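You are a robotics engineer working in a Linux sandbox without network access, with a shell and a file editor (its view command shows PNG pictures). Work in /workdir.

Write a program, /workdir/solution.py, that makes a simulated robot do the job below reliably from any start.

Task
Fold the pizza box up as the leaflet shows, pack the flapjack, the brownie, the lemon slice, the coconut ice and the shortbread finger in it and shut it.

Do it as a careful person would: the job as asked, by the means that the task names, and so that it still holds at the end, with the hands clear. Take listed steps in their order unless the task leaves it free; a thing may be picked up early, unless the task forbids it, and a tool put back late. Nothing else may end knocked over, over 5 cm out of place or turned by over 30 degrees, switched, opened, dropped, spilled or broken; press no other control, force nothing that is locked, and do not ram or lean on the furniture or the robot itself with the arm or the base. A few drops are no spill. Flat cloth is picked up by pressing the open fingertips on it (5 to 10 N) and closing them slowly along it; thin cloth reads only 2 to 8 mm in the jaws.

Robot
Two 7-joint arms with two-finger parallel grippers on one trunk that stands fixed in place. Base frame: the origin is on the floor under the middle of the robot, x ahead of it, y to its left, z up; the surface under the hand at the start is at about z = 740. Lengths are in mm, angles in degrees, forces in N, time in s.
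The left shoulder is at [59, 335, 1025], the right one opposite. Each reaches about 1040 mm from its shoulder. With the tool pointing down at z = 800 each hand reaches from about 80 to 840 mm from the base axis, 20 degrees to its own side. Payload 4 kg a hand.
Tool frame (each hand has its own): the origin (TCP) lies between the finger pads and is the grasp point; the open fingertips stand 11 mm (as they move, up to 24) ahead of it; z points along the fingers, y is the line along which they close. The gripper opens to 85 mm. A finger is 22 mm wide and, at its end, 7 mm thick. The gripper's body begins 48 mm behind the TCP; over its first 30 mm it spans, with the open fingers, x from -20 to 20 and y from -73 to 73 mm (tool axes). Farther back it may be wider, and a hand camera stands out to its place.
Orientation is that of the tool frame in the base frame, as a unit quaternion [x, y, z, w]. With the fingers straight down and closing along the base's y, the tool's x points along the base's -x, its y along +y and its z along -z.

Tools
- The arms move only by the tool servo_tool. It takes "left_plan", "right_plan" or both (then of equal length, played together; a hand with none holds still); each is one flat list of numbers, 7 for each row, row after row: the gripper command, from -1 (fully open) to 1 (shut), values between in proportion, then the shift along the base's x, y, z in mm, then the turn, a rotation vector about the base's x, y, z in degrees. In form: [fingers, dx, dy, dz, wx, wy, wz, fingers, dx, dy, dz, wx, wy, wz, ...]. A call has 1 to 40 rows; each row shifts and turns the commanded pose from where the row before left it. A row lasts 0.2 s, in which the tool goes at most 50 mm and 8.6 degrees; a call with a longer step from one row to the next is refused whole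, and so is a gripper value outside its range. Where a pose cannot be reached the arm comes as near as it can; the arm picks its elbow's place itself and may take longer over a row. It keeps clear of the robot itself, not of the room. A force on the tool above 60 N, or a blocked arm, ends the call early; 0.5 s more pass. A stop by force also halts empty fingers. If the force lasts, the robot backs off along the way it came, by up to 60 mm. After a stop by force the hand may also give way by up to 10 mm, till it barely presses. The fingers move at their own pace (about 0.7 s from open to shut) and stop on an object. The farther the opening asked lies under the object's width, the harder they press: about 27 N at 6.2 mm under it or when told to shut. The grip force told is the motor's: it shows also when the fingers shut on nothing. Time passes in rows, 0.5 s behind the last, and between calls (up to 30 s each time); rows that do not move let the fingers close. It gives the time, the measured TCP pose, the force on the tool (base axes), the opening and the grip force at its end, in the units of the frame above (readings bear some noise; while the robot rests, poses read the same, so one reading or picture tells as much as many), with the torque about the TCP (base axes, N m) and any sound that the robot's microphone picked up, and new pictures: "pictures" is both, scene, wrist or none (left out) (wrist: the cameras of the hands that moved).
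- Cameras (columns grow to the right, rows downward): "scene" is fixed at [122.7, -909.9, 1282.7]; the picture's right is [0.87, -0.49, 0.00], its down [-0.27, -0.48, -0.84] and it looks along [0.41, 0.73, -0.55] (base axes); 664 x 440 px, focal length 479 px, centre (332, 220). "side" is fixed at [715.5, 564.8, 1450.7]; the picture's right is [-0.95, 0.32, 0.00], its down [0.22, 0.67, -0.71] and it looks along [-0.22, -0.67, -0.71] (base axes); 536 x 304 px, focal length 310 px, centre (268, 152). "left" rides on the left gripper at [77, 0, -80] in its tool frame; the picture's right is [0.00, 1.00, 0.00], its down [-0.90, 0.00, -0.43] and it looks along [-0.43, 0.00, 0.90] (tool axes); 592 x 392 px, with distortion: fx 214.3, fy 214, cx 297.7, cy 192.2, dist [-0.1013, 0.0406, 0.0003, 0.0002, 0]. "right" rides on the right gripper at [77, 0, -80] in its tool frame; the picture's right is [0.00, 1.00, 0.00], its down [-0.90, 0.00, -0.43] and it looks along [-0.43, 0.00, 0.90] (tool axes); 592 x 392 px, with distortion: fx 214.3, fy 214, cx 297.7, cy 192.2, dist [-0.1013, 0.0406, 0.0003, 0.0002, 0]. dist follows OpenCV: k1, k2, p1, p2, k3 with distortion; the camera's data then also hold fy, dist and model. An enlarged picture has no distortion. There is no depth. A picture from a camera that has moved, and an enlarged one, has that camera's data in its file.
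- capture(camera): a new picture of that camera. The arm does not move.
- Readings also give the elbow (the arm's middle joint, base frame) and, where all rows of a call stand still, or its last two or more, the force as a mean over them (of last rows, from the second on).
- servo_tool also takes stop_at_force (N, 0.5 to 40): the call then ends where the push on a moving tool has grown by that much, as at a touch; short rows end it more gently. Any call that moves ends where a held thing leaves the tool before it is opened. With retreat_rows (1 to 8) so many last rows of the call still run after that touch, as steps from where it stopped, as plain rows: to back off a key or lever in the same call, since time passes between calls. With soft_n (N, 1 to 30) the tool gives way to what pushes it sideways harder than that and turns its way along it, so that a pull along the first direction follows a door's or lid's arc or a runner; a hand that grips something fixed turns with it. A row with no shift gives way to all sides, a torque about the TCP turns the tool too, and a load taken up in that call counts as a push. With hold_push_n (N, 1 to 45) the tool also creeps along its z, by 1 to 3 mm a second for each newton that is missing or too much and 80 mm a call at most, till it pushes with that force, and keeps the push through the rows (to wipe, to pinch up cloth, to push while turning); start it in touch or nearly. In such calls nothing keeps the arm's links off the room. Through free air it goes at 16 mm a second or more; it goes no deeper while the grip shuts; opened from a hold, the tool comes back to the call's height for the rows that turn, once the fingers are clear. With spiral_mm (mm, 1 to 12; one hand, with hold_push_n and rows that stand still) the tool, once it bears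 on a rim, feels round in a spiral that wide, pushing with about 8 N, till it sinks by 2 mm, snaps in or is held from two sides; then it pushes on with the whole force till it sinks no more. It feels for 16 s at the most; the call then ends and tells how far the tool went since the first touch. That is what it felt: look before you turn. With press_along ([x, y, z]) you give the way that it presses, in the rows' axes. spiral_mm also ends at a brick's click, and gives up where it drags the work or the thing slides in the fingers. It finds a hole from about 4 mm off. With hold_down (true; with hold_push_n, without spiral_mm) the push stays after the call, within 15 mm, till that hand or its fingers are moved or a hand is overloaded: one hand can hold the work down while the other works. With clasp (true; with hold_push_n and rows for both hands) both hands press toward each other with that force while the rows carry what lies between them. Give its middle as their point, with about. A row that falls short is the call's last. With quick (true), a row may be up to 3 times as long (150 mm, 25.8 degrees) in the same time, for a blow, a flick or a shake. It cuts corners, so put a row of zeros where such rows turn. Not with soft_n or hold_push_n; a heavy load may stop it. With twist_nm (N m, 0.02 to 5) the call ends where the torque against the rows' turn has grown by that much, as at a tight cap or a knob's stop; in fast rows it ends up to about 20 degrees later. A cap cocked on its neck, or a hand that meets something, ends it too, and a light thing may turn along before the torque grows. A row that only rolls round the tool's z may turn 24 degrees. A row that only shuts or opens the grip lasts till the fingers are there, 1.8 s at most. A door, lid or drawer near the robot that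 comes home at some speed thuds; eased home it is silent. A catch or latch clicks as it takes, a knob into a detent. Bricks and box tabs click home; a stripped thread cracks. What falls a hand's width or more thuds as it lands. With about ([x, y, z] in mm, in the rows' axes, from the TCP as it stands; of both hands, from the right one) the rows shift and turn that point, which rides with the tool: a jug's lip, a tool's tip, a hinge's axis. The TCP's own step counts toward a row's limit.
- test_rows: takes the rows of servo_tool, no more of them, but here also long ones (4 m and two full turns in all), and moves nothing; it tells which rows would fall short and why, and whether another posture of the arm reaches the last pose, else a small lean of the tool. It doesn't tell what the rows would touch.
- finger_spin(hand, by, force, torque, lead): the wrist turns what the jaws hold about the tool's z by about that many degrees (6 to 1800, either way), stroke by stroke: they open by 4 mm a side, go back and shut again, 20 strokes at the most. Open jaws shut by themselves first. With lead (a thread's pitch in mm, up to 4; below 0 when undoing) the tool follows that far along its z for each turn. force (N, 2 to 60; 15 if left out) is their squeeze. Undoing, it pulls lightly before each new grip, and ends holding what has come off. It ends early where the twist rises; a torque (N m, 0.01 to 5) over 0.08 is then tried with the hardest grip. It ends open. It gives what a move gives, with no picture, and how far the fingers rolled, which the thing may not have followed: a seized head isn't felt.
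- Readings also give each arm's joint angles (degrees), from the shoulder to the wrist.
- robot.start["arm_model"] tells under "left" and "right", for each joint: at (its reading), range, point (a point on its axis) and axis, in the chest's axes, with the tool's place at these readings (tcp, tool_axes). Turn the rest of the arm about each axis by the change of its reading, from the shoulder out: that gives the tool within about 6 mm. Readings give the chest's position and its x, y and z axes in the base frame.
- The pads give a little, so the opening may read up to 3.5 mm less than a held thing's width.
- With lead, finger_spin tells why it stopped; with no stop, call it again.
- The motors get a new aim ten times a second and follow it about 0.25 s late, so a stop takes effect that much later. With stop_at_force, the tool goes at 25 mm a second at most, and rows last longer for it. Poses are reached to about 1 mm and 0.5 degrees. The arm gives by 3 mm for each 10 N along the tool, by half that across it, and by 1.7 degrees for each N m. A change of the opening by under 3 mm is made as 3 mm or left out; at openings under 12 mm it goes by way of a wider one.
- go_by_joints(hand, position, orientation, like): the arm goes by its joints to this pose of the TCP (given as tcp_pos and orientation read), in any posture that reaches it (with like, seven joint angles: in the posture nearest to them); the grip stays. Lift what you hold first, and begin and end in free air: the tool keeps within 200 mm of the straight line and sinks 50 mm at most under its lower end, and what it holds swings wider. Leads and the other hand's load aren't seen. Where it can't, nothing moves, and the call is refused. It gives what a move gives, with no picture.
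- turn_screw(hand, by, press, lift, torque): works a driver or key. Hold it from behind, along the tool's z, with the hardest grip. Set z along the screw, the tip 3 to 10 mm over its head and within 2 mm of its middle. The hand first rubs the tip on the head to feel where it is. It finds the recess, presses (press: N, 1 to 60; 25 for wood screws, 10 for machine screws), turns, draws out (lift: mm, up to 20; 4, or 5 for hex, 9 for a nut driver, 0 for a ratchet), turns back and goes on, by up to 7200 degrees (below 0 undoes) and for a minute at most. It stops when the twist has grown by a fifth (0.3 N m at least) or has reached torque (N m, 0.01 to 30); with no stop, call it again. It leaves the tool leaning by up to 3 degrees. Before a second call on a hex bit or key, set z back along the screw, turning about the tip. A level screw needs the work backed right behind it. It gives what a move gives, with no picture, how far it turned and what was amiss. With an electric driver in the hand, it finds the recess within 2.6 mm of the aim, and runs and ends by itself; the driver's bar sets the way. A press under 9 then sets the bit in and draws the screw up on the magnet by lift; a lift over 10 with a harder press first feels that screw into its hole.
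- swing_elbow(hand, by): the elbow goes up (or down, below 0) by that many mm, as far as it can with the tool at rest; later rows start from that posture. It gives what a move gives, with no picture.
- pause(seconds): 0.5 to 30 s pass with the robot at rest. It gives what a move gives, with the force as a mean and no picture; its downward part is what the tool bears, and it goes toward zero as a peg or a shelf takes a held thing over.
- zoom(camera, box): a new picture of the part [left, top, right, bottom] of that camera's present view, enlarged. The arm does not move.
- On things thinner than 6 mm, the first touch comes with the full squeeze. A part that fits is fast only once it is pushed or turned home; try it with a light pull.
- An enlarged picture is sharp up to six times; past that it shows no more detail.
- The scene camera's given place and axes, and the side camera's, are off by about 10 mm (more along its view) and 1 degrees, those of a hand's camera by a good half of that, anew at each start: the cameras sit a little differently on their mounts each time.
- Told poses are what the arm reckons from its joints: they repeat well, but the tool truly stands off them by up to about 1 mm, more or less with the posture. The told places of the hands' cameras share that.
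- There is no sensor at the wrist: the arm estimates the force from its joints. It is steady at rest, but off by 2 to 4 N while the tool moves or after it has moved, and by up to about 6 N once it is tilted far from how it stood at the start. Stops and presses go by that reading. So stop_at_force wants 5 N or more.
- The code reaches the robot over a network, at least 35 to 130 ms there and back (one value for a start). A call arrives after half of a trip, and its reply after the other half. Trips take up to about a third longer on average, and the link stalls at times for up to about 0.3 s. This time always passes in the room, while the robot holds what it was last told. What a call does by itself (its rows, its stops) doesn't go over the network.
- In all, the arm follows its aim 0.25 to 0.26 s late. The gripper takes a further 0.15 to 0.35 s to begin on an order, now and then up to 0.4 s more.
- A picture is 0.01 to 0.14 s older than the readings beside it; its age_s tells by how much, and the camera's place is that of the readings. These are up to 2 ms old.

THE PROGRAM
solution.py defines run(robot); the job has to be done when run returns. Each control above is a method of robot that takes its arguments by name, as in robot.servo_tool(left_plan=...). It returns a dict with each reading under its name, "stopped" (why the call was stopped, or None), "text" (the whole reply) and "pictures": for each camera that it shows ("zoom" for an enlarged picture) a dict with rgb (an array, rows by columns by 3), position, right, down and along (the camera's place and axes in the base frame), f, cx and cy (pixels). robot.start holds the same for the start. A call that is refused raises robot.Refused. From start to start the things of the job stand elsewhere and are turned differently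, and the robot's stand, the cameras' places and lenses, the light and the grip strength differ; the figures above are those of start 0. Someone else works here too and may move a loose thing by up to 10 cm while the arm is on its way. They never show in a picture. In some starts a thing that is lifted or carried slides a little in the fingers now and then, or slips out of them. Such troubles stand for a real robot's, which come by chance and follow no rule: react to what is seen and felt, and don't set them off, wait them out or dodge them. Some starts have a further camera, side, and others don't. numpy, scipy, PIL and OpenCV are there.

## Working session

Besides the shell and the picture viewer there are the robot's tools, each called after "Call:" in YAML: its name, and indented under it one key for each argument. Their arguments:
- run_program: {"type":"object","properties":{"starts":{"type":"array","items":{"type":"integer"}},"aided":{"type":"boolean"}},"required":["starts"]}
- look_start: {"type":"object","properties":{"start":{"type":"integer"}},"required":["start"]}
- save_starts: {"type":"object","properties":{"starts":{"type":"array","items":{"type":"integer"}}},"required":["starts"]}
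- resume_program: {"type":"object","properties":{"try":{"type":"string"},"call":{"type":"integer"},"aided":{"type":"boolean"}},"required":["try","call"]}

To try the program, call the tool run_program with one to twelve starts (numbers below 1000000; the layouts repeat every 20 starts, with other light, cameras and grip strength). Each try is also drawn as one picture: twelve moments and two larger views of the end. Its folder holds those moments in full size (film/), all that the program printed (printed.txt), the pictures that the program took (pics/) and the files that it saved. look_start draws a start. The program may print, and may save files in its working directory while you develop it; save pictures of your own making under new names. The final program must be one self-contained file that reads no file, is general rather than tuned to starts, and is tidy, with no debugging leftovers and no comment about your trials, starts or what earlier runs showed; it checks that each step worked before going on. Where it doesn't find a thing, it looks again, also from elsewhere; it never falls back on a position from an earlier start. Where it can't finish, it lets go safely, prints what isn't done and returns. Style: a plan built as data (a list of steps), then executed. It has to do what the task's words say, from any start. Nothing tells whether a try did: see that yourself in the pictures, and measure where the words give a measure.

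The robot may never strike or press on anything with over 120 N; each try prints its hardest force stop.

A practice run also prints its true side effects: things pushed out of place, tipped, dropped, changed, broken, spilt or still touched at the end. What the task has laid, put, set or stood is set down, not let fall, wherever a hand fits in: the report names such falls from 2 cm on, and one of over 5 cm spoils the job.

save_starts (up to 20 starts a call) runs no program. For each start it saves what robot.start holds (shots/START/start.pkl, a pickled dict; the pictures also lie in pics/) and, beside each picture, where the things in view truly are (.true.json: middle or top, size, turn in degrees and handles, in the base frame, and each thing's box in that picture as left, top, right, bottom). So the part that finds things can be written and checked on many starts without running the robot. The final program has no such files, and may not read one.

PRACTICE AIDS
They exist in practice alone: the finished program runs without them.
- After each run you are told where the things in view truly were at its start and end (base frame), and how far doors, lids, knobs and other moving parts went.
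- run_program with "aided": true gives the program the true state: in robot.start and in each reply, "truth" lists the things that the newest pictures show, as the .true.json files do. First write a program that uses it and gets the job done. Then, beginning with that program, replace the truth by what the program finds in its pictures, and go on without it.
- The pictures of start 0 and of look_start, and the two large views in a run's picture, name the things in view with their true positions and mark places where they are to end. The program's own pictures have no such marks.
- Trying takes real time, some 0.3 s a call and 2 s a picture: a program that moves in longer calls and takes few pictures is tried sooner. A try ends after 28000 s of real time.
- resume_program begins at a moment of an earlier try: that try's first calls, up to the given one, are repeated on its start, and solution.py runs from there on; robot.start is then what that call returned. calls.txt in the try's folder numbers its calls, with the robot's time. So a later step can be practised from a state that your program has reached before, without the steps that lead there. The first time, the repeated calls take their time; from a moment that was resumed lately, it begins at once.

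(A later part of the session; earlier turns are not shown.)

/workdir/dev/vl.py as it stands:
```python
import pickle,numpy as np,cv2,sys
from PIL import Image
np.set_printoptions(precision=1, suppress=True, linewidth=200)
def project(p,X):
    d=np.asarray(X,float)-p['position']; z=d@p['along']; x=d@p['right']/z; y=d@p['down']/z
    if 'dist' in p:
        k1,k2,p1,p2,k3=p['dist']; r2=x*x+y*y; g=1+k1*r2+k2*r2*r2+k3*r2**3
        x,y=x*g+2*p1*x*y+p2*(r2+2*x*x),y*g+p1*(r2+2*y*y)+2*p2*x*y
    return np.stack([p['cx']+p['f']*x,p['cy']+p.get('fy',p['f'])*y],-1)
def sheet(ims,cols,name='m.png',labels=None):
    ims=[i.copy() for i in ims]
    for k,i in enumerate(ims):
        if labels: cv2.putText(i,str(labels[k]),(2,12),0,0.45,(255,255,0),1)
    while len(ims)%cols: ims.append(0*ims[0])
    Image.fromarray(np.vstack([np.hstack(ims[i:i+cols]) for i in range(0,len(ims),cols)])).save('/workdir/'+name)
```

```bash
cd /workdir; cat src/g_pack.py src/h_plan.py; cat dev/shim1.py; cat mk1.sh rs.sh mkf.sh last.sh
```

```text
# ---------------------------------------------------------------------------------------------
# Packing
# ---------------------------------------------------------------------------------------------

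GENTLE = 2.3  # N, enough to carry a cake and well short of denting it
CARRY = 60  # how high over the base a cake is carried
PLAY = 14  # how much wider than a cake the jaws come down over it


def grasp_pose(cake, azimuth, lean, width, height=0.0):
    """Jaws round a cake with the camera towards `azimuth` and the wrist leaning away from it."""
    ahead = spin(azimuth)[:, 0]
    axes = tool_axes(lean * np.cross(ahead, UP), azimuth)
    tip = vec(cake.x, cake.y, cake.z + 2.5 + 11 * sin(lean) + height) + 7 * sin(lean) * ahead
    return Pose(tip - tip_length(width) * axes[:, 2], axes, width)


def choose_grasp(job, cake, lean, across_length):
    """The camera's azimuth and the width of the best grasp: in reach, with room for the fingers."""
    others = [cv2.convexHull(other.corners()[:, :2].astype(np.float32))
              for other in job.cakes.values() if other.name != cake.name]
    choices = []
    for quarter in range(4):
        azimuth, width = cake.yaw + 90 * quarter, cake.size[1 - quarter % 2]
        pose = grasp_pose(cake, azimuth, lean, width)
        fingers = [vec(cake.x, cake.y, 0) + spin(azimuth) @ (x, side * (width / 2 + y), 0)
                   for x in (-11, 0, 11) for y in (0, PLAY / 2 + 7) for side in (-1, 1)]
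        room = min([10, job.box.gap(fingers) + 10 * (job.box.gap([(cake.x, cake.y)]) < 0)] +
                   [-cv2.pointPolygonTest(hull, (x, y), True) for hull in others for x, y, _ in fingers])
        reach = np.linalg.norm(pose.place - WRIST_BACK * pose.axes[:, 2] - SHOULDERS["left"])
        strain = abs(reach - np.clip(reach, REACH[0] + 15, REACH[1])) + 0.02 * abs(job.left.roll(pose.place, pose.axes) - 290)
        misfit = abs(width - cake.size[0 if across_length else 1])
        if width + PLAY <= 85:
            choices.append((strain + 8 * max(3 - room, 0) - 0.2 * room + min(3 * misfit, 25), azimuth, width))
    return min(choices)[1:]


def squeeze(hand, width):
    """Close on a cake a little harder each time, until it is gripped. Tells whether it is."""
    for give in (-1.5, 3, 4.5, 6):
        hand.move(Pose(width=width + 5), Pose(width=width - give, rows=4))
        if hand.read("grasp_force") >= GENTLE:
            return True
    return bool(hand.read("grasp_force") >= 1)


def reach_cake(job, name, lean, across_length):
    """Bring the open jaws down round a cake, once it has been seen under them. Returns the grasp."""
    hand = job.left
    for attempt in range(6):
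        cake = job.cakes[name]
        azimuth, width = choose_grasp(job, cake, lean, across_length)
        job.travel(hand, replace(grasp_pose(cake, azimuth, lean, width, 75), width=width + PLAY), over_lid=False)
        if spot_cake(job, name):
            azimuth += job.cakes[name].yaw - cake.yaw
            down = replace(grasp_pose(job.cakes[name], azimuth, lean, width), width=width + PLAY)
            hand.move(down.shifted(35 * UP).slow(2), down.slow(3))
            return azimuth, width
        if job.cakes[name] is cake or attempt % 2:
            count_cakes(job)
    raise Failed(f"the {name} does not stay in its place")


def pack(job, name, slot, azimuth, lean, across_length=False):
    """Carry a cake to its slot in the box and set it down there."""
    hand, box = job.left, job.box
    grasp, width = reach_cake(job, name, lean, across_length)
    cake, held = job.cakes[name], squeeze(hand, width)

    def in_slot():
        x, y, z = box.point(*slot, CARD)
        return replace(cake, x=x, y=y, z=z, yaw=cake.yaw + box.yaw + azimuth - grasp)

    def over_slot(height):
        return replace(grasp_pose(in_slot(), box.yaw + azimuth, lean, width, height), width=hand.width)

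    for _ in range(3 if held else 0):
        hand.travel(over_slot(CARRY), over_slot(CARRY).place[2] - TABLE)
        job.glance()
        held = hand.read("grasp_force") >= 0.6
        if not held or np.linalg.norm(over_slot(CARRY).place - hand.place) < 8:
            break
    if held:
        hand.move(over_slot(CARRY))
        held = hand.read("grasp_force") >= 0.6
    if held:
        hand.move(over_slot(16).slow(2))
        held = hand.read("grasp_force") >= 0.6
    if held:
        hand.move(over_slot(0.7).slow(3))
        job.cakes[name] = in_slot()
    hand.grip(width + 8)
    hand.move(Pose(vec(*hand.place[:2], TABLE + 105), rows=2))
    if not (held and spot_cake(job, name)):
        count_cakes(job)
    return bool(held and job.is_packed(job.cakes[name]))


# ---------------------------------------------------------------------------------------------
# The plan
# ---------------------------------------------------------------------------------------------

@dataclass(frozen=True)
class Step:
    """An action done under a hold. It has worked if it doesn't say otherwise and the creases in
    `angles` are then seen within their bounds."""
    name: str
    action: Callable
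    arguments: tuple = ()
    hold: Hold = None
    angles: dict = field(default_factory=dict)
    tries: int = 3


def at_least(angle, *names):
    return {name: (angle, 180) for name in names}


SIDE_OUT = Site(105, -290, least_x=337, play=4)
FRONT_OUT = Site(48, -285, spread=0.55)
TO_PACK = Site(100, -200, least_x=435, room=45, play=10)

PLAN = [
    Step("find the blank", find_blank, tries=1),
    Step("measure the cameras and the table's edge", calibrate),
    Step("find the cakes", count_cakes),
    Step("bring the blank to the edge", drag, (SIDE_OUT,), tries=6),
    Step("raise the right side", fold_flap, ("right side", 100, 0.5), BY_RIGHT, at_least(35, "right side")),
    Step("break the far creases", break_far_creases, (), ON_FAR_CORNER, at_least(12, "left side", "left lid wing")),
    Step("set the right side upright", fold_flap, ("right side", 150, 10), BY_RIGHT, at_least(81, "right side")),
    Step("raise the left side", fold_flap, ("left side", 100, 0.5), BY_LEFT, at_least(35, "left side")),
    Step("set the left side upright", fold_flap, ("left side", 150, 10), BY_LEFT, at_least(81, "left side")),
    Step("fold the back ears in", fold_ears, ("back", 143, 3), BY_LEFT,
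         at_least(65, "left back ear", "right back ear")),
    Step("fold the front ears in", fold_ears, ("front", 143, 3), BY_RIGHT,
         at_least(70, "left front ear", "right front ear")),
    Step("bring the front panels over the edge", drag, (FRONT_OUT,), tries=6),
    Step("raise the front wall", raise_front_wall, (), BY_RIGHT, at_least(25, "front wall")),
    Step("roll the inner wall down and lock it", roll_inner_wall, (), BY_RIGHT, at_least(80, "front wall")),
    Step("bring the lid's wing over the edge", slide, (FRONT_OUT,)),
    Step("press the back ears home", fold_ears, ("back", 160, 6), BY_LEFT,
         at_least(85, "left back ear", "right back ear")),
    Step("raise the back wall", raise_back_wall, (), BY_LEFT, at_least(12, "back wall")),
    Step("fold the left wing", fold_flap, ("left lid wing", 110, 1), ON_LID, at_least(42, "left lid wing")),
    Step("fold the right wing", fold_flap, ("right lid wing", 110, 1), ON_LID, at_least(42, "right lid wing")),
    Step("raise the lid's flap", fold_flap, ("lid flap", 100, 0.5), ON_LID, at_least(35, "lid flap")),
    Step("fold the lid's flap over", fold_flap, ("lid flap", 174, 10), ON_LID, at_least(92, "lid flap")),
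    Step("slide the box back onto the table", slide, (TO_PACK,)),
    Step("pack the flapjack", pack, ("flapjack", (-36, 42), 90, 20), tries=5),
    Step("pack the brownie", pack, ("brownie", (36, 54), 90, 20), tries=5),
    Step("pack the lemon slice", pack, ("lemon slice", (-36, -34), 90, 10), tries=5),
    Step("pack the coconut ice", pack, ("coconut ice", (36, -52), 90, 10, True), tries=5),
    Step("pack the shortbread finger", pack, ("shortbread finger", (36, -1), 180, 15), tries=5),
    Step("bring the box between the hands", slide, (TO_PACK,)),
    Step("shut the lid", shut_lid, (), ON_FRONT_WALL, {"back wall": (80, 100), "lid": (85, 100)}),
]


def perform(job, step):
    reason = "it did not come out right"
    for _ in range(step.tries):
        try:
            job.take_hold(step.hold)
            worked = step.action(job, *step.arguments) is not False
            if step.angles:
                job.look()
        except Failed as trouble:
            worked, reason = False, str(trouble)
            job.withdraw()
            job.box.doubts.update(dict.fromkeys(step.angles, 30))
            job.look()
        if worked and all(low <= job.box.angles[name] <= high for name, (low, high) in step.angles.items()):
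            return
    raise Failed(reason)


def run(robot):
    job = Job(robot)
    for index, step in enumerate(PLAN):
        try:
            perform(job, step)
        except (Failed, robot.Refused) as trouble:
            print(f"Could not {step.name}: {trouble}.")
            print("Not done:", "; ".join(later.name for later in PLAN[index:]))
            job.withdraw()
            return
    print("The box is folded, packed and shut.")


# ---- logging shim (the program does not use the truth)
import pickle, time
np.set_printoptions(precision=1, suppress=True, linewidth=200)
SH={'right side':'RS','left side':'LS','right front ear':'RF','left front ear':'LF','right back ear':'RB','left back ear':'LB','front wall':'FW','wall top':'WT','inner wall':'IW','back wall':'BW','lid':'LID','right lid wing':'RW','left lid wing':'LW','lid flap':'FL','base':'B'}
def log(*a):
    with open('log.txt','a') as f: print(*a,file=f)
def tt(r): return {t['name'].replace('pizza box ',''):t for t in r.get('truth',[])}
def tpose(T):
    t=T['pizza box']; yaw=t['yaw']
    ys=[np.degrees(np.arctan2(*(np.array(v['axis'])[1::-1])))+o for k,o in(('back wall',0),('front wall',180),('right side',90),('left side',-90)) if (v:=T.get(k))]
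    yaw+=np.mean([0]+[(y-yaw+180)%360-180 for y in ys]); c=vec(*t['centre'])+spin(yaw)@vec(0,-96.5*(1-cos(t['tilt'])),0)
    return c[0],c[1],yaw%360,t['tilt']
class Spy:
    def __init__(s,r): s.r=r; s.n=N0; s.T={}; s.new={}; s.start=r.start; s.Refused=r.Refused; s.step=''; s.T.update(tt(r.start)); s.pics=[]; s.t=0; s.states={}; s.job=None
    def __getattr__(s,k):
        f=getattr(s.r,k)
        def g(**kw):
            r=f(**kw); s.n+=1; s.T.update(tt(r)); s.t=r.get('time_s',s.t)
            if k!='capture': s.new={}
            else: s.new.update(tt(r))
            if r['stopped'] and ('held thing' not in r['stopped'] or s.step.startswith('pack')): log(f'   [{s.n}] stop:',r['stopped'][:90])
            for l in r['text'].split('\n'):
                if 'heard' in l or 'short' in l: log(f'   [{s.n}]',l.replace('out of reach, approached as far as the arm can','')[:150])
            if k=='capture':
                p=dict(r['pictures'][kw['camera']]); p['rgb']=cv2.imencode('.png',p['rgb'])[1]
                s.pics.append(dict(n=s.n,step=s.step,cam=kw['camera'],pic=p,truth=dict(s.T),box=s.job.box and pickle.loads(pickle.dumps(s.job.box.__dict__))))
            return r
        return g
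SPY=[None]; N0=0
_lb=locate_box; _fb=fit_box; LAST=[0]
def fit_box(*a,**k):
    LAST[0]=r=_fb(*a,**k); return r
def locate_box(box,views):
    old=vec(box.x,box.y,box.yaw); oa=dict(box.angles); od=dict(box.doubts); ok=_lb(box,views); T=SPY[0].new
    ch=[f"{SH[k]}={box.angles[k]:.0f}"+(f"({T[k]['now']:.0f})" if k in T else '') for k in SH if od[k]>=10 or abs(box.angles[k]-oa[k])>6]
    new=vec(box.x,box.y,box.yaw); err=new-tpose(T)[:3] if 'pizza box' in T else np.zeros(3); err[2]=wrap(err[2])
    bad=np.abs(err*(1,1,3)).max()>2.5
    if ch or np.abs(new-old).max()>2 or not ok or bad or LAST[0][1]<0.85: log(f'   [{SPY[0].n}] {"box" if ok else "LOST"} {box.x:.0f},{box.y:.0f}/{box.yaw:.1f} d={(new-old).round()} q={LAST[0][0]:.0f}/{LAST[0][1]:.2f}',f'ERR={err}' if bad else '',*ch)
    return ok
_fc=fit_cake
def fit_cake(cake,views,span,swing):
    c,m=_fc(cake,views,span,swing); T=SPY[0].T
    if swing<90: log(f'   [{SPY[0].n}] {c.name[:4]} misfit {m:.2f} d={vec(c.x-cake.x,c.y-cake.y,c.yaw-cake.yaw)}',f"err={vec(c.x,c.y)-T[c.name]['centre'][:2]}" if c.name in T else '')
    return c,m
_fcs=find_cakes
def find_cakes(views,edge):
    C=_fcs(views,edge); T=SPY[0].T
    log(f'   [{SPY[0].n}] cakes',*[f"{n[:2]} {c.x:.0f},{c.y:.0f} m{_fc(c,views,0,0)[1]:.1f}"+(f" e{np.hypot(*(vec(c.x,c.y)-T[n]['centre'][:2])):.0f}" if n in T else '') for n,c in C.items()]); return C
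_perform=perform; _run=run
def perform(job,step):
    s=job.robot; s.job=job; s.step=step.name; log(f'{step.name} @{s.n}')
    s.states[s.n]=pickle.loads(pickle.dumps(dict(step=step.name,box=job.box and job.box.__dict__,edge=job.edge and (job.edge.x,job.edge.slope),cakes={k:c.__dict__ for k,c in job.cakes.items()},
        hold=next((k for k,v in globals().items() if v is job.hold and isinstance(v,Hold)),None),eyes={e.name:(e.mount,e.table) for e in job.eyes.values()},
        hands={h.name:(h.place,h.axes,h.width,h.holding) for h in job.hands.values()})))
    _perform(job,step)
    if step.action is calibrate: log('   mounts',*[e.mount for e in job.eyes.values()],f'edge {job.edge.x:.0f} {job.edge.slope:.4f} box {job.box.x:.0f},{job.box.y:.0f}/{job.box.yaw:.1f} q={LAST[0][0]:.0f}/{LAST[0][1]:.2f}',vec(job.box.x,job.box.y,job.box.yaw)-tpose(s.T)[:3] if 'pizza box' in s.T else '')
_wd=Job.withdraw
def withdraw(job):
    import sys; log('   WITHDRAW',sys.exc_info()[1]); _wd(job)
Job.withdraw=withdraw
_mh=move_hands
def move_hands(paths,**kw):
    want={h:[p for p in path if p.place is not None] for h,path in paths.items()}
    r=_mh(paths,**kw)
    for h,path in want.items():
        ds=[np.linalg.norm(p.place-WRIST_BACK*p.axes[:,2]-SHOULDERS[h.name]) for p in path if p.axes is not None]
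        if ds and (min(ds)<245 or max(ds)>735): log(f'   [{SPY[0].n}] reach {h.name} {min(ds):.0f}..{max(ds):.0f}')
        e=np.linalg.norm(h.read('tcp_pos')-h.place); ea=np.linalg.norm(turn_between(Rotation.from_quat(h.read('orientation')).as_matrix(),h.axes))
        if (e>6 or ea>4) and not h.holding: log(f'   [{SPY[0].n}] off {h.name} {e:.0f}/{ea:.0f}',h.read('joint angles').round(),h.read('ft_force'))
    return r
def run(robot):
    SPY[0]=s=Spy(robot); t0=time.time()
    try: _run(s)
    finally:
        log('end',s.n,s.t,'real',round(time.time()-t0)); pickle.dump(dict(pics=s.pics,states=s.states),open('data.pkl','wb'))
#!/bin/bash
cd /workdir; ./mk.sh src/a_base.py src/b_box.py src/c_sight.py src/e_job.py src/d_survey.py src/f_fold.py src/g_pack.py src/h_plan.py dev/shim1.py "$@"
#!/bin/bash
cd /workdir; echo "RUN='$1'; N0=$2" > /tmp/rs_args.py; shift; shift; ./mk1.sh /tmp/rs_args.py dev/res.py "$@"
#!/bin/bash
cd /workdir; ./mk.sh src/a_base.py src/b_box.py src/c_sight.py src/e_job.py src/d_survey.py src/f_fold.py src/g_pack.py src/h_plan.py
#!/bin/bash
ls -d /workdir/runs/* | sort | tail -${1:-1} | head -1
```

```bash
cd /workdir; sed -n '/bring the front panels/,$p' runs/043_start18/log.txt | cut -c1-220; ls runs/043_start18 runs/043_start18/film; cat runs/043_start0/printed.txt
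```

```text
bring the front panels over the edge @171
   [191] box 277,-338/178.9 d=[ 7.  2. -2.] q=423/0.99 
raise the front wall @206
   [218] box 272,-340/180.2 d=[ 0. -0.  0.] q=160/0.98  FW=40(48) WT=44(26) IW=19
roll the inner wall down and lock it @218
   [226] off left 6/1 [ 69.  47.   5.  91. -26.  26. -44.] [ 0.3 -3.6  6.1]
   [238] box 273,-340/180.0 d=[ 1.  0. -0.] q=141/0.97  RS=84(88) LS=90(89) RF=88 LF=88(90) FW=124(90) WT=88(70) IW=88(107)
bring the lid's wing over the edge @238
press the back ears home @243
   [247] box 272,-340/180.3 d=[-0. -0.  0.] q=300/0.99  FW=88(90)
   [258] box 272,-341/180.5 d=[ 0. -1.  0.] q=207/1.00  RB=92(101) LB=92(96)
raise the back wall @258
   [264] box 273,-342/180.5 d=[ 1. -0.  0.] q=174/0.98  BW=23 LID=-3
fold the left wing @264
   [269] box 272,-334/180.6 d=[-1.  8.  0.] q=331/0.99  FW=52(52) WT=21(54) FL=30(0)
   [277] box 272,-339/180.3 d=[ 0. -5. -0.] q=201/0.98  B=19
   [284] box 272,-339/180.0 d=[ 0. -1. -0.] q=193/0.98  LW=56(56)
fold the right wing @284
   [291] box 272,-340/180.5 d=[-0. -1.  1.] q=196/0.98  RW=61(54)
raise the lid's flap @291
   [298] box 272,-340/180.6 d=[0. 1. 0.] q=199/1.00  FL=50(51)
fold the lid's flap over @298
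   [305] box 272,-340/180.6 d=[ 0. -1.  0.] q=192/1.00  FL=104(103)
slide the box back onto the table @305
   [311] box 271,-313/180.3 d=[-1. 27. -0.] q=367/0.99  BW=21
   [316] off left 10/0 [ 76.  51.  14.  72. -13.  58. -60.] [-3.3  6.6 17.7]
   [324] box 436,-254/180.9 d=[  1. -54.   0.] q=548/0.99  RS=86 FW=23 WT=12(44) IW=79(50)
   [336] box 436,-205/181.1 d=[ 1. -5.  0.] q=562/0.99 
pack the flapjack @336
   [338] flap misfit 0.84 d=[-0.2 -0.8  1.8] err=[-1.8  0.5]
   [351] cakes br 509,254 m0.9 e1 fl 272,92 m1.4 e3 co 305,257 m1.4 e4 le 379,164 m1.3 e1 sh 484,135 m1.5 e1
   [353] flap misfit 0.89 d=[ 1.2 -0.5  2.3] err=[-1.3  0. ]
   [356] stop: stopped in row 5 (left hand): the held thing left the tool; the commanded pose is now the 
   [361] box 437,-207/180.8 d=[ 1. -2. -0.] q=296/0.95 
   [367] flap misfit 1.45 d=[-2.2 -1.   2.2] err=[-1.7 -0.5]
pack the brownie @367
   [369] brow misfit 0.87 d=[ 0.5 -0.8  1.8] err=[-0.3 -0.2]
   [377] box 436,-220/180.6 d=[ -1. -13.  -0.] q=298/0.90 
   [386] brow misfit 1.66 d=[-3.2  7.5 -4. ] err=[-4.4  7. ]
pack the lemon slice @386
   [388] lemo misfit 1.27 d=[ 0.5 -1.2 -0.5] err=[-0.  -0.2]
   [401] lemo misfit 1.46 d=[ 0.   0.8 -1.2] err=[-0.8  0.4]
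pack the coconut ice @401
   [403] coco misfit 1.16 d=[ 3.5 -2.2  1.5] err=[0.5 0.5]
   [411] box 437,-219/180.5 d=[ 1.  0. -0.] q=336/0.97  FW=60(23) WT=31(56) IW=124(63)
   [417] coco misfit 0.93 d=[-1.  -0.5  0.3] err=[-1.3  0.9]
pack the shortbread finger @417
   [419] shor misfit 1.47 d=[ 0.  -0.8  0.5] err=[-0.3  0.2]
   [426] box 437,-220/180.5 d=[-0. -0.  0.] q=344/0.95  FW=53(23)
   [432] shor misfit 1.31 d=[-0.2  0.2  0.8] err=[-0.6  0.3]
bring the box between the hands @432
shut the lid @432
   [436] box 437,-220/180.6 d=[-0. -0.  0.] q=374/0.91  FW=60(23)
   [445] off left 21/2 [ 78.  40.  16. 112. -25.  -5.  51.] [ 0.9 -0.5 24.8]
   [445] off right 20/1 [  14.   57.   -6.   63.    5.   85. -109.] [ 5.  -4.9 32.3]
   [452] LOST 437,-220/180.6 d=[0. 0. 0.] q=257/0.60 ERR=[  1.7 -16.9  -5.4] BW=90 LID=90(35)
   [456] LOST 437,-220/180.6 d=[0. 0. 0.] q=349/0.69 ERR=[  1.7 -16.9  -5.3] BW=90(46) LID=90(35)
   [460] box 435,-204/185.9 d=[-2. 16.  5.] q=316/0.72  RS=77 RF=27(82) FW=21(16) WT=-7(56) BW=22 LID=65(35) RW=55(54) LW=21(21) FL=38(103)
   [464] box 434,-202/185.8 d=[-1.  2. -0.] q=347/0.93  BW=45 LID=36
   [472] left hand : row 10 (row 10: the arm would meet the other arm; short by 7.0 mm and 1.0 degrees)
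   WITHDRAW the left hand fell short of its goal
   [475] left hand : row 1 (row 1: the arm would meet the other arm; short by 18.0 mm and 0.0 degrees)
   WITHDRAW the left hand fell short of its goal
end 477 904.1 real 1356
runs/043_start18:
calls.txt
data.pkl
film
film.png
log.txt
pics
printed.txt
solution.py

runs/043_start18/film:
00_0s.png
01_43s.png
02_66s.png
03_104s.png
04_133s.png
05_206s.png
06_271s.png
07_379s.png
08_473s.png
09_657s.png
10_770s.png
11_904s.png
Could not shut the lid: the left hand fell short of its goal.
Not done: shut the lid
```

```bash
cd /workdir; cat src/c_sight.py; cat dev/res.py; cat dev/sub.py; cat mont.py; cat dev/vt.py
```

```text
# ---------------------------------------------------------------------------------------------
# Seeing. A colour is (log red/green, log green/blue, log brightness), less that of the table top.
# ---------------------------------------------------------------------------------------------

GREY = vec(0.14, -0.12)  # the tint of the robot, and of anything else without a colour
MOUNT_DOUBTS = (0.7, 0.7, 0.7, 6, 6, 6)  # of a camera's turn and shift on its mount


def sample(image, pixels):
    """An image's values at these pixels; zero outside of it."""
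    flat = pixels.reshape(-1, 2).astype(np.float32)
    values = cv2.remap(image, np.resize(flat, (len(flat) // 1024 + 1, 1024, 2)), None, cv2.INTER_LINEAR)
    return values.reshape(-1, *image.shape[2:])[:len(flat)].reshape(*pixels.shape[:-1], *image.shape[2:])


def colour_of(rgb):
    red, green, blue = np.moveaxis(np.log(rgb), -1, 0)
    return np.stack([red - green, green - blue, (red + green + blue) / 3], -1)


def ramp(values, low, high):
    return np.clip((values - low) / (high - low), 0, 1)


def climb(score, start, spans, rounds=3, count=11):
    """The values round `start` that score best, by ever finer grids."""
    best, spans = vec(*start), vec(*spans)
    grid = np.array(list(itertools.product(np.linspace(-1, 1, count), repeat=len(best))))
    for _ in range(rounds):
        tried = best + grid * spans
        best, spans = tried[np.argmax(score(tried))], 0.25 * spans
    return best


def placed(points, poses):
    """Points of a thing's own frame in the base frame, for each of its poses (x, y, yaw)."""
    x, y, yaw = poses.T[..., None]
    ahead, aside, up = points.T
    return np.stack(np.broadcast_arrays(x + cos(yaw) * ahead - sin(yaw) * aside,
                                        y + sin(yaw) * ahead + cos(yaw) * aside, TABLE + up), -1)


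class Eye:
    """A hand's camera, with how it truly sits on its mount and how the table looks to it."""

    def __init__(self, robot, hand):
        self.robot, self.name = robot, hand.name
        self.mount, self.table = np.zeros(6), None

    def view(self):
        return View(self, self.robot.capture(camera=self.name)["pictures"][self.name])


class View:
    """A picture without its distortion, with maps of where it shows card and what lies behind card."""

    def __init__(self, eye, picture):
        self.eye, self.position = eye, vec(*picture["position"])
        self.axes = np.column_stack([picture["right"], picture["down"], picture["along"]])
        self.lens = np.array([[picture["f"], 0, picture["cx"]], [0, picture.get("fy", picture["f"]), picture["cy"]], UP])
        rgb = cv2.undistort(picture["rgb"].astype(np.float32), self.lens, vec(*picture.get("dist", np.zeros(5))))
        colour = colour_of(cv2.GaussianBlur(rgb, (0, 0), 0.6) + 6)
        lit = ramp(np.exp(colour[..., 2]), 22, 36)
        if eye.table is None:
            greenness = lit * (colour[..., 1] - 2 * colour[..., 0])
            eye.table = np.median(colour[greenness > np.percentile(greenness, 96) - 0.1], axis=0)
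        self.colour = colour - eye.table
        warm, yellow = np.moveaxis(self.colour[..., :2] - GREY, -1, 0)
        hue, vivid = np.degrees(np.arctan2(warm, yellow)), np.hypot(warm, yellow)
        self.table = lit * ramp(vivid, 0.06, 0.13) * ramp(hue, -110, -90) * ramp(hue, 6, -14)
        floor = lit * ramp(vivid, 0.11, 0.18) * ramp(hue, 40, 54) * ramp(hue, 110, 90)
        card = lit * ramp(vivid, 0.11, 0.18) * ramp(hue, -14, 6) * ramp(hue, 54, 40)
        self.card = (card - self.table - floor).astype(np.float32)

    def local(self, points):
        rotation, shift = np.split(self.eye.mount, 2)
        return ((points - self.position) @ self.axes - shift) @ turn(rotation)

    def project(self, points):
        local = self.local(points)
        return (local[..., :2] / np.maximum(local[..., 2:], 1)) @ self.lens[:2, :2] + self.lens[:2, 2]

    def hulls(self, solids):
        """For each convex solid in front of the camera, its corners' numbers and pixels round its outline."""
        corners = np.concatenate(solids)
        pixels, depths = self.project(corners).astype(np.float32), self.local(corners)[:, 2]
        for numbers in np.split(np.arange(len(corners)), np.cumsum([len(solid) for solid in solids])[:-1]):
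            if depths[numbers].min() > 15:
                ring = numbers[cv2.convexHull(pixels[numbers], returnPoints=False).ravel()]
                yield ring, pixels[ring]

    def coverage(self, solids):
        """How much more card than background these solids cover, in pixels."""
        mask = np.zeros(self.card.shape, np.uint8)
        for _, hull in self.hulls(solids):
            cv2.fillConvexPoly(mask, np.round(16 * hull).astype(np.int32), 1, shift=4)
        return float(self.card[mask > 0].sum())

    def outline(self, solids):
        """Points along the solids' joint outline, as blends of their corners, and its outward normals."""
        corners, hulls = np.concatenate(solids), list(self.hulls(solids))
        blends, normals = [np.zeros((0, len(corners)))], [np.zeros((0, 2))]
        for ring, hull in hulls:
            for first, second, (right, down) in zip(ring, np.roll(ring, -1), np.roll(hull, -1, 0) - hull):
                count = int(np.linalg.norm(corners[second] - corners[first]) / 5)
                blend = np.zeros((count, len(corners)))
                blend[:, second] = (np.arange(count) + 0.5) / max(count, 1)
                blend[:, first] = 1 - blend[:, second]
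                blends.append(blend)
                normals.append(np.tile(unit([down, -right]), (count, 1)))
        blends, normals = np.concatenate(blends), np.concatenate(normals)
        pixels = self.project(blends @ corners)
        free = np.all((pixels > 4) & (pixels < vec(*self.card.shape[::-1]) - 5), axis=1)
        for (_, hull), beyond in itertools.product(hulls, (0.2, 3)):
            sides, offsets = np.roll(hull, -1, 0) - hull, (pixels + beyond * normals)[:, None] - hull
            free &= np.any(sides[:, 0] * offsets[..., 1] < sides[:, 1] * offsets[..., 0], axis=1)
        return blends[free], normals[free]

    def rim(self, pixels, normals, reach):
        """How far out along each normal the card ends, and how clearly."""
        offsets = np.arange(-reach - 2.25, reach + 2.5, 0.5)
        profiles = sample(self.card, pixels[:, None] + offsets[:, None] * normals[:, None])
        sums = np.pad(np.cumsum(profiles, axis=1), ((0, 0), (1, 0)))
        falls = (2 * sums[:, 5:-5] - sums[:, :-10] - sums[:, 10:]) / 10
        middles = offsets[4:-5] + 0.25
        best = np.argmax(falls - 0.15 * (middles / reach) ** 2, axis=1)
        near = np.maximum(falls - 0.6 * falls[np.arange(len(best)), best, None], 1e-6)
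        near *= np.abs(middles - middles[best, None]) < 2.1
        return near @ middles / near.sum(axis=1), ramp(falls[np.arange(len(best)), best], 0.45, 0.7)


def fit_box(box, views, eyes=(), reaches=(9, 6, 4, 3, 3)):
    """Adjust the box's place and angles, and these eyes' mounts, till its outline lies on that of the card.

    Returns how many points of the outline then do, and what share they are of those that tell."""
    names = [name for name in PANELS if box.doubts[name]]
    doubts = vec(30, 30, 10, *(box.doubts[name] for name in names), *MOUNT_DOUBTS * len(eyes))
    first = values = vec(box.x, box.y, box.yaw, *(box.angles[name] for name in names), *np.zeros(6 * len(eyes)))

    def adopt(values):
        box.x, box.y, box.yaw = values[:3]
        box.angles.update(zip(names, values[3:]))
        for eye, mount in zip(eyes, values[3 + len(names):].reshape(-1, 6)):
            eye.mount = mount
        return box.solids()

    for reach in reaches:
        solids = adopt(values)
        outlines = [view.outline(solids) for view in views]

        def pixels(solids):
            return [view.project(blends @ np.concatenate(solids)) for view, (blends, _) in zip(views, outlines)]

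        before, normals = pixels(solids), [normals for _, normals in outlines]
        errors, clear = np.hstack([view.rim(*where, reach) for view, *where in zip(views, before, normals)])
        slopes = np.array([np.sum((np.vstack(pixels(adopt(values + 0.1 * nudge))) - np.vstack(before))
                                  * np.vstack(normals), axis=1) / 0.1 for nudge in np.eye(len(values))])
        step = np.zeros(len(values))
        for _ in range(4):
            weighted = slopes * 0.25 * clear / (1 + ((errors - step @ slopes) / (reach / 3)) ** 2)
            step = np.linalg.solve(weighted @ slopes.T + np.diag(doubts ** -2.0),
                                   weighted @ errors + (first - values) / doubts ** 2)
        values = values + step
    adopt(values)
    on_rim = float(clear @ (np.abs(errors) < 1.6))
    astray = sum(np.sum((sample(view.card, where + 3 * out) > 0.5) | (sample(view.card, where - 3 * out) < -0.5))
                 for view, where, out in zip(views, before, normals))
    return on_rim, on_rim / max(on_rim + astray, 1)


def search_box(box, views, span, swing):
    """Move the box, by up to `span` and `swing`, to where it covers card and has none round it."""
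    grid = np.mgrid[-300:301:20, -300:441:20, :1].reshape(3, -1).T @ spin(17)  # askew to the card's edges
    on_card = [point @ axes.T + origin for name, (axes, origin) in box.frames().items() for point in grid
               if cv2.pointPolygonTest(np.float32(PANELS[name].outline), point[:2].tolist(), False) >= 0]
    around = placed(grid, np.array([[box.x, box.y, box.yaw]]))[0]
    around = around[np.abs(box.gaps(around) - 25) < 20]
    points = (np.vstack([on_card, around]) - box.point(0, 0, 0)) @ spin(box.yaw)
    signs = np.where(np.arange(len(points)) < len(on_card), 1, -1)

    def score(poses):
        return sum(sample(view.card, view.project(placed(points, poses))) @ signs for view in views)

    box.x, box.y, box.yaw = climb(score, (box.x, box.y, box.yaw), (span, span, swing), count=13)


def scan_creases(box, views):
    """Give each crease that is in doubt the angle at which its panels best cover the card."""
    for name in PANELS:
        if box.doubts[name] >= 10:
            expected = box.angles[name]
            angles = np.arange(-12, 125, 2 if name in ("base", "back wall", "lid") else 4)
            scores = [sum(view.coverage(replace(box, angles={**box.angles, name: angle}).solids()) for view in views)
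                      for angle in angles]
            box.angles[name] = float(angles[np.argmax(scores - 25 * np.log1p(((angles - expected) / box.doubts[name]) ** 2))])


def locate_box(box, views):
    """Update the box from these views. Tells whether it was seen; if not, it stays as it was."""
    fits = []
    for span, swing, doubt in ((0, 0, 1.5), (40, 8, 1.5), (130, 35, 1.5), (0, 0, 10)):
        doubts = {name: max(known, doubt * (name != "base")) for name, known in box.doubts.items()}
        trial = replace(box, angles=dict(box.angles), doubts=doubts)
        if span:
            search_box(trial, views, span, swing)
        scan_creases(trial, views)
        fits.append((*fit_box(trial, views), trial))
        if fits[-1][0] > 40 and fits[-1][1] > 0.85:
            break
    count, share, best = max(fits, key=lambda fit: fit[0] * fit[1])
    if count < 40 or share < 0.7:
        return False
    box.x, box.y, box.yaw, box.angles = best.x, best.y, best.yaw, best.angles
    box.doubts = {name: min(doubt, 4) for name, doubt in box.doubts.items()}
    return True


def locate_edge(views, y):
    """The table's near edge, as seen beside this y."""
    along = y + np.arange(-350, 351, 10.0)
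    tops = [view.table * ramp(view.colour[..., 2], -0.9, -0.4) for view in views]

    def score(lines):
        total = 0
        for inset in (-30, -12, -4, -1.5, 1.5, 4, 12, 30):
            x = lines[:, :1] + lines[:, 1:] * (along - y) + inset
            points = np.stack(np.broadcast_arrays(x, along, TABLE), -1)
            total += np.sign(inset) * sum(sample(top, view.project(points)).sum(axis=1) for view, top in zip(views, tops))
        return total

    x, slope = climb(score, (290, 0), (140, 0.15), rounds=4)
    if score(np.array([[x, slope]]))[0] < 60:
        raise Failed("the table's edge is not to be seen")
    return Edge(x - slope * y, slope)


COLOURS = {"flapjack": (0.36, 0.44, 0.1), "brownie": (0.54, 0.16, -0.95), "lemon slice": (0.18, 0.29, 0.33),
           "coconut ice": (0.42, -0.21, 0.25), "shortbread finger": (0.2, 0.12, 0.29)}
WORST_MISFIT = 2.6


def difference(first, second):
    return np.linalg.norm((first - second) * (1, 1, 0.3), axis=-1)


def sharpness(views, size, z, poses):
    """How clearly all four sides of a block of this size show, for each of these poses."""
    points = []
    for axis, sign, level, inward, index in itertools.product((0, 1), (1, -1), (0, size[2]), (1, -1), range(6)):
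        point = vec(0, 0, z - TABLE + level)
        point[axis], point[1 - axis] = sign * (size[axis] / 2 - inward * (2, 4.5)[index % 2]), (index - 2.5) * 0.15 * size[1 - axis]
        points.append(point)
    points, total = placed(np.array(points), poses), 0
    for view in views:
        colours = sample(view.colour, view.project(points)).reshape(-1, 4, 2, 2, 6, 3).mean(axis=4)
        contrasts = difference(colours[:, :, :, 0], colours[:, :, :, 1]).max(axis=2)
        total += np.prod(contrasts + 0.01, axis=1) ** 0.25
    return total


def discolouring(cake, views):
    """How far a cake's top is from its proper colour, allowing for glare and for too much light."""
    spots = np.mgrid[-3:4, -3:4, 10:11].reshape(3, -1).T * cake.size / 10 + (0, 0, cake.z - TABLE)
    spots, misses = placed(spots, np.array([[cake.x, cake.y, cake.yaw]]))[0], []
    glares = vec(0, 15, 40, 90, 150)
    for view in views:
        seen = sample(view.colour, view.project(spots)).mean(axis=0)
        warm, yellow, bright = COLOURS[cake.name] + view.eye.table
        rgb = np.exp(vec(warm, 0, -yellow) + bright - (warm - yellow) / 3)
        proper = colour_of(np.minimum(vec(0.8, 1, 1.2)[:, None, None] * rgb + glares[:, None], 260)) - view.eye.table
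        misses.append(np.min(difference(seen, proper) + np.sqrt(glares) / 80))
    return np.mean(sorted(misses)[:2])


def fit_cake(cake, views, span, swing):
    """The cake, moved by up to `span` and `swing` to where its sides show best, and how badly it fits there."""
    def score(poses):
        return sharpness(views, cake.size, cake.z, poses)

    x, y, yaw = pose = climb(score, (cake.x, cake.y, cake.yaw), (span, span, swing))
    cake = replace(cake, x=x, y=y, yaw=yaw)
    return cake, 4 * discolouring(cake, views) - np.log(score(pose[None])[0] / min(len(views), 2))


def standing_out(views, spots):
    """How much the colour at each of these spots differs from that of the table or card all round it."""
    pattern = [(radius * cos(angle), radius * sin(angle), 15) for radius in (6, 42) for angle in range(0, 360, 30)]
    points, scores = placed(np.array(pattern), spots.reshape(-1, 3)), 0
    for view in views:
        pixels = view.project(points)
        colours = sample(view.colour, pixels)
        contrast = np.sort(difference(colours[:, 12:], colours[:, :12].mean(axis=1, keepdims=True)))[:, 2]
        scores += np.minimum(contrast, 0.25) * ramp(np.abs(sample(view.card, pixels[:, 12:])).mean(axis=1), 0.4, 0.7)
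    return cv2.GaussianBlur(scores.reshape(spots.shape[:2]), (0, 0), 1.3)


def find_cakes(views, edge):
    """The cakes in these views, told apart by their sizes and colours."""
    spots = np.moveaxis(np.mgrid[edge.x:780:6, -520:340:6, :1][..., 0], 0, -1)
    scores, candidates, places = standing_out(views, spots), [], []
    for _ in range(12):
        x, y, _ = spot = spots.reshape(-1, 3)[np.argmax(scores)]
        if scores.max() < 0.04:
            break
        fits = [fit_cake(Cake(name, size, x, y, TABLE, 0), views, 20, 90) for name, size in SIZES.items()]
        best, _ = min(fits, key=lambda fit: fit[1])
        place = vec(best.x, best.y, 0)
        scores[np.all(np.abs((spots - place) @ spin(best.yaw)) < vec(*best.size) / 2 + 10, axis=-1)] = 0
        scores[np.linalg.norm(spots - spot, axis=-1) < 15] = 0
        if all(np.linalg.norm(place - other) > 27 for other in places):
            candidates.append(fits)
            places.append(place)
    misfits = np.array([[misfit for _, misfit in fits] for fits in candidates]).reshape(-1, len(SIZES))
    chosen = [candidates[spot][kind] for spot, kind in zip(*linear_sum_assignment(misfits))]
    return {cake.name: cake for cake, misfit in chosen if misfit < WORST_MISFIT}


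def restore(robot):
    S=pickle.load(open(f'/workdir/runs/{RUN}/data.pkl','rb'))['states']; K=max(k for k in S if k<=N0); st=S[K]
    job=Job(robot); job.box=Box(**st['box']); job.edge=Edge(*st['edge']); job.cakes={k:Cake(**c) for k,c in st['cakes'].items()}
    job.hold=globals()[st['hold']] if st['hold'] else None
    for h in job.hands.values():
        job.eyes[h].mount,job.eyes[h].table=st['eyes'][h.name]; h.holding=st['hands'][h.name][3]
        if K==N0: h.place,h.axes,h.width,h.holding=st['hands'][h.name]
    robot.job=job
    return job,st['step']
def _run(robot):
    job,name=restore(robot)
    if 'experiment' in globals(): return experiment(job)
    names=[s.name for s in PLAN]
    for step in PLAN[names.index(name):]:
        try: perform(job,step)
        except (Failed,robot.Refused) as t: print('Could not',step.name,t); job.withdraw(); return
        if step.name==globals().get('STOP'): return
def sub(p,*pairs):
    p='/workdir/src/'+p; s=open(p).read()
    for a,b in pairs:
        assert s.count(a)==1,(p,a,s.count(a)); s=s.replace(a,b)
    open(p,'w').write(s)
def between(p,a,b,new):
    p='/workdir/src/'+p; s=open(p).read(); i=s.index(a); j=s.index(b,i) if b else len(s)
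    open(p,'w').write(s[:i]+new+s[j:])
import sys,glob,os
from PIL import Image,ImageDraw
# usage: mont.py cols scale files...
cols=int(sys.argv[1]); sc=float(sys.argv[2]); fs=sys.argv[3:]
ims=[Image.open(f).convert('RGB') for f in fs]
w=int(max(i.size[0] for i in ims)*sc); h=int(max(i.size[1] for i in ims)*sc)
M=Image.new('RGB',(w*cols,h*((len(ims)+cols-1)//cols)))
for i,(m,f) in enumerate(zip(ims,fs)):
    m=m.resize((int(m.size[0]*sc),int(m.size[1]*sc)),Image.LANCZOS); ImageDraw.Draw(m).text((3,3),os.path.basename(f)[:-4],fill=(255,255,0))
    M.paste(m,((i%cols)*w,(i//cols)*h))
M.save('/workdir/m.png')
"""offline vision bench"""
import sys,pickle,time; sys.path.insert(0,'/workdir/dev')
from vl import sheet
exec(''.join(open(f'/workdir/src/{n}.py').read() for n in ('a_base','b_box','c_sight')))
np.set_printoptions(precision=1, suppress=True, linewidth=200)
SH={'right side':'RS','left side':'LS','right front ear':'RF','left front ear':'LF','right back ear':'RB','left back ear':'LB','front wall':'FW','wall top':'WT','inner wall':'IW','back wall':'BW','lid':'LID','right lid wing':'RW','left lid wing':'LW','lid flap':'FL','base':'B'}
def tpose(T):
    t=T['pizza box']; yaw=t['yaw']
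    ys=[np.degrees(np.arctan2(*(np.array(v['axis'])[1::-1])))+o for k,o in(('back wall',0),('front wall',180),('right side',90),('left side',-90)) if (v:=T.get(k))]
    yaw+=np.mean([0]+[(y-yaw+180)%360-180 for y in ys]); c=vec(*t['centre'])+spin(yaw)@vec(0,-96.5*(1-cos(t['tilt'])),0)
    return c[0],c[1],yaw%360,t['tilt']
def tbox(T):
    b=Box(*tpose(T)[:3])
    for k in SH:
        if k in T: b.angles[k]=T[k]['now']
    tilt=tpose(T)[3]
    if b.angles['back wall']>5: b.angles['base']=tilt; b.angles['back wall']-=tilt
    return b
class H:
    def __init__(s,n): s.name=n
def draw(view,box,scale=2,card=False):
    im=np.clip(np.exp(np.dstack([view.colour[...,2]+view.eye.table[2]+0*view.card]*3)),0,255).astype(np.uint8)
    if card: im=np.dstack([127+127*np.maximum(view.card,0),127+127*view.table,127+127*(view.card<0)*(-view.card-view.table)]).astype(np.uint8)
    elif hasattr(view,'rgb'): im=view.rgb
    im=cv2.resize(im,None,fx=scale,fy=scale,interpolation=cv2.INTER_CUBIC)
    if box:
        S=box.solids(); b,n=view.outline(S)
        for p in view.project(b@np.concatenate(S)): cv2.circle(im,tuple(int(16*((q+0.5)*scale-0.5)) for q in p),12,(0,0,255),-1,shift=4)
    return im
def mkview(eyes,p):
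    v=View(eyes[p['cam']],p['pic']); v.rgb=cv2.undistort(p['pic']['rgb'],v.lens,np.array(p['pic']['dist'])); return v
def load(run):
    D=pickle.load(open(f'/workdir/runs/{run}/data.pkl','rb'))
    for p in D['pics']:
        if p['pic']['rgb'].ndim<3: p['pic']['rgb']=cv2.imdecode(p['pic']['rgb'],1)
    eyes={n:Eye(None,H(n)) for n in ('left','right')}
    if D.get('states'):
        for n,(m,t) in D['states'][max(D['states'])]['eyes'].items(): eyes[n].mount,eyes[n].table=m,t
    return D,eyes
```

```bash
cd /workdir; python3 mont.py 3 0.8 runs/043_start0/film/09*.png runs/043_start0/film/10*.png runs/043_start0/film/11*.png runs/043_start18/film/07*.png runs/043_start18/film/08*.png runs/043_start18/film/11*.png; sed -n '360,400p;440,476p' runs/043_start0/calls.txt | cut -c1-200
```

```text
360 691.9 s capture
361 692.1 s capture
362 697.2 s servo_tool
363 697.4 s capture
364 699.0 s servo_tool
365 701.0 s servo_tool
366 703.0 s servo_tool
367 705.5 s servo_tool
368 707.1 s servo_tool
369 709.8 s servo_tool
370 711.4 s servo_tool
371 715.7 s servo_tool
372 715.8 s capture
373 715.9 s capture
374 717.7 s servo_tool
375 718.7 s servo_tool
376 719.9 s servo_tool
377 721.7 s servo_tool
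378 722.7 s servo_tool
379 722.8 s capture
380 725.8 s servo_tool
381 725.9 s capture
382 727.6 s servo_tool
383 729.6 s servo_tool
384 731.8 s servo_tool
385 734.3 s servo_tool
386 735.9 s servo_tool
387 738.5 s servo_tool
388 741.9 s servo_tool
389 742.0 s capture
390 742.1 s capture
391 743.2 s servo_tool
392 744.2 s servo_tool
393 745.4 s servo_tool
394 747.1 s servo_tool
395 748.2 s servo_tool
396 748.2 s capture
397 752.1 s servo_tool
398 752.2 s capture
399 753.9 s servo_tool
400 755.9 s servo_tool
440 810.8 s capture
441 814.4 s servo_tool
442 815.2 s servo_tool
443 815.3 s capture
444 815.5 s capture
445 817.5 s servo_tool
446 818.9 s servo_tool
447 821.7 s servo_tool
448 823.8 s servo_tool
449 829.1 s servo_tool
450 831.9 s servo_tool
451 833.1 s servo_tool
452 836.2 s servo_tool
453 837.0 s servo_tool
454 838.0 s servo_tool
455 842.0 s servo_tool
456 842.9 s servo_tool
457 845.9 s servo_tool
458 846.0 s capture
459 846.1 s capture
460 850.3 s servo_tool
461 851.3 s servo_tool
462 851.4 s capture
463 851.5 s capture
464 853.5 s servo_tool
465 854.9 s servo_tool
466 856.7 s servo_tool
467 859.1 s servo_tool
468 863.7 s servo_tool
469 866.5 s servo_tool
470 867.7 s servo_tool
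471 870.6 s servo_tool
472 871.4 s servo_tool
473 872.5 s servo_tool
474 876.5 s servo_tool
475 877.4 s servo_tool
476 878.1 s servo_tool
```

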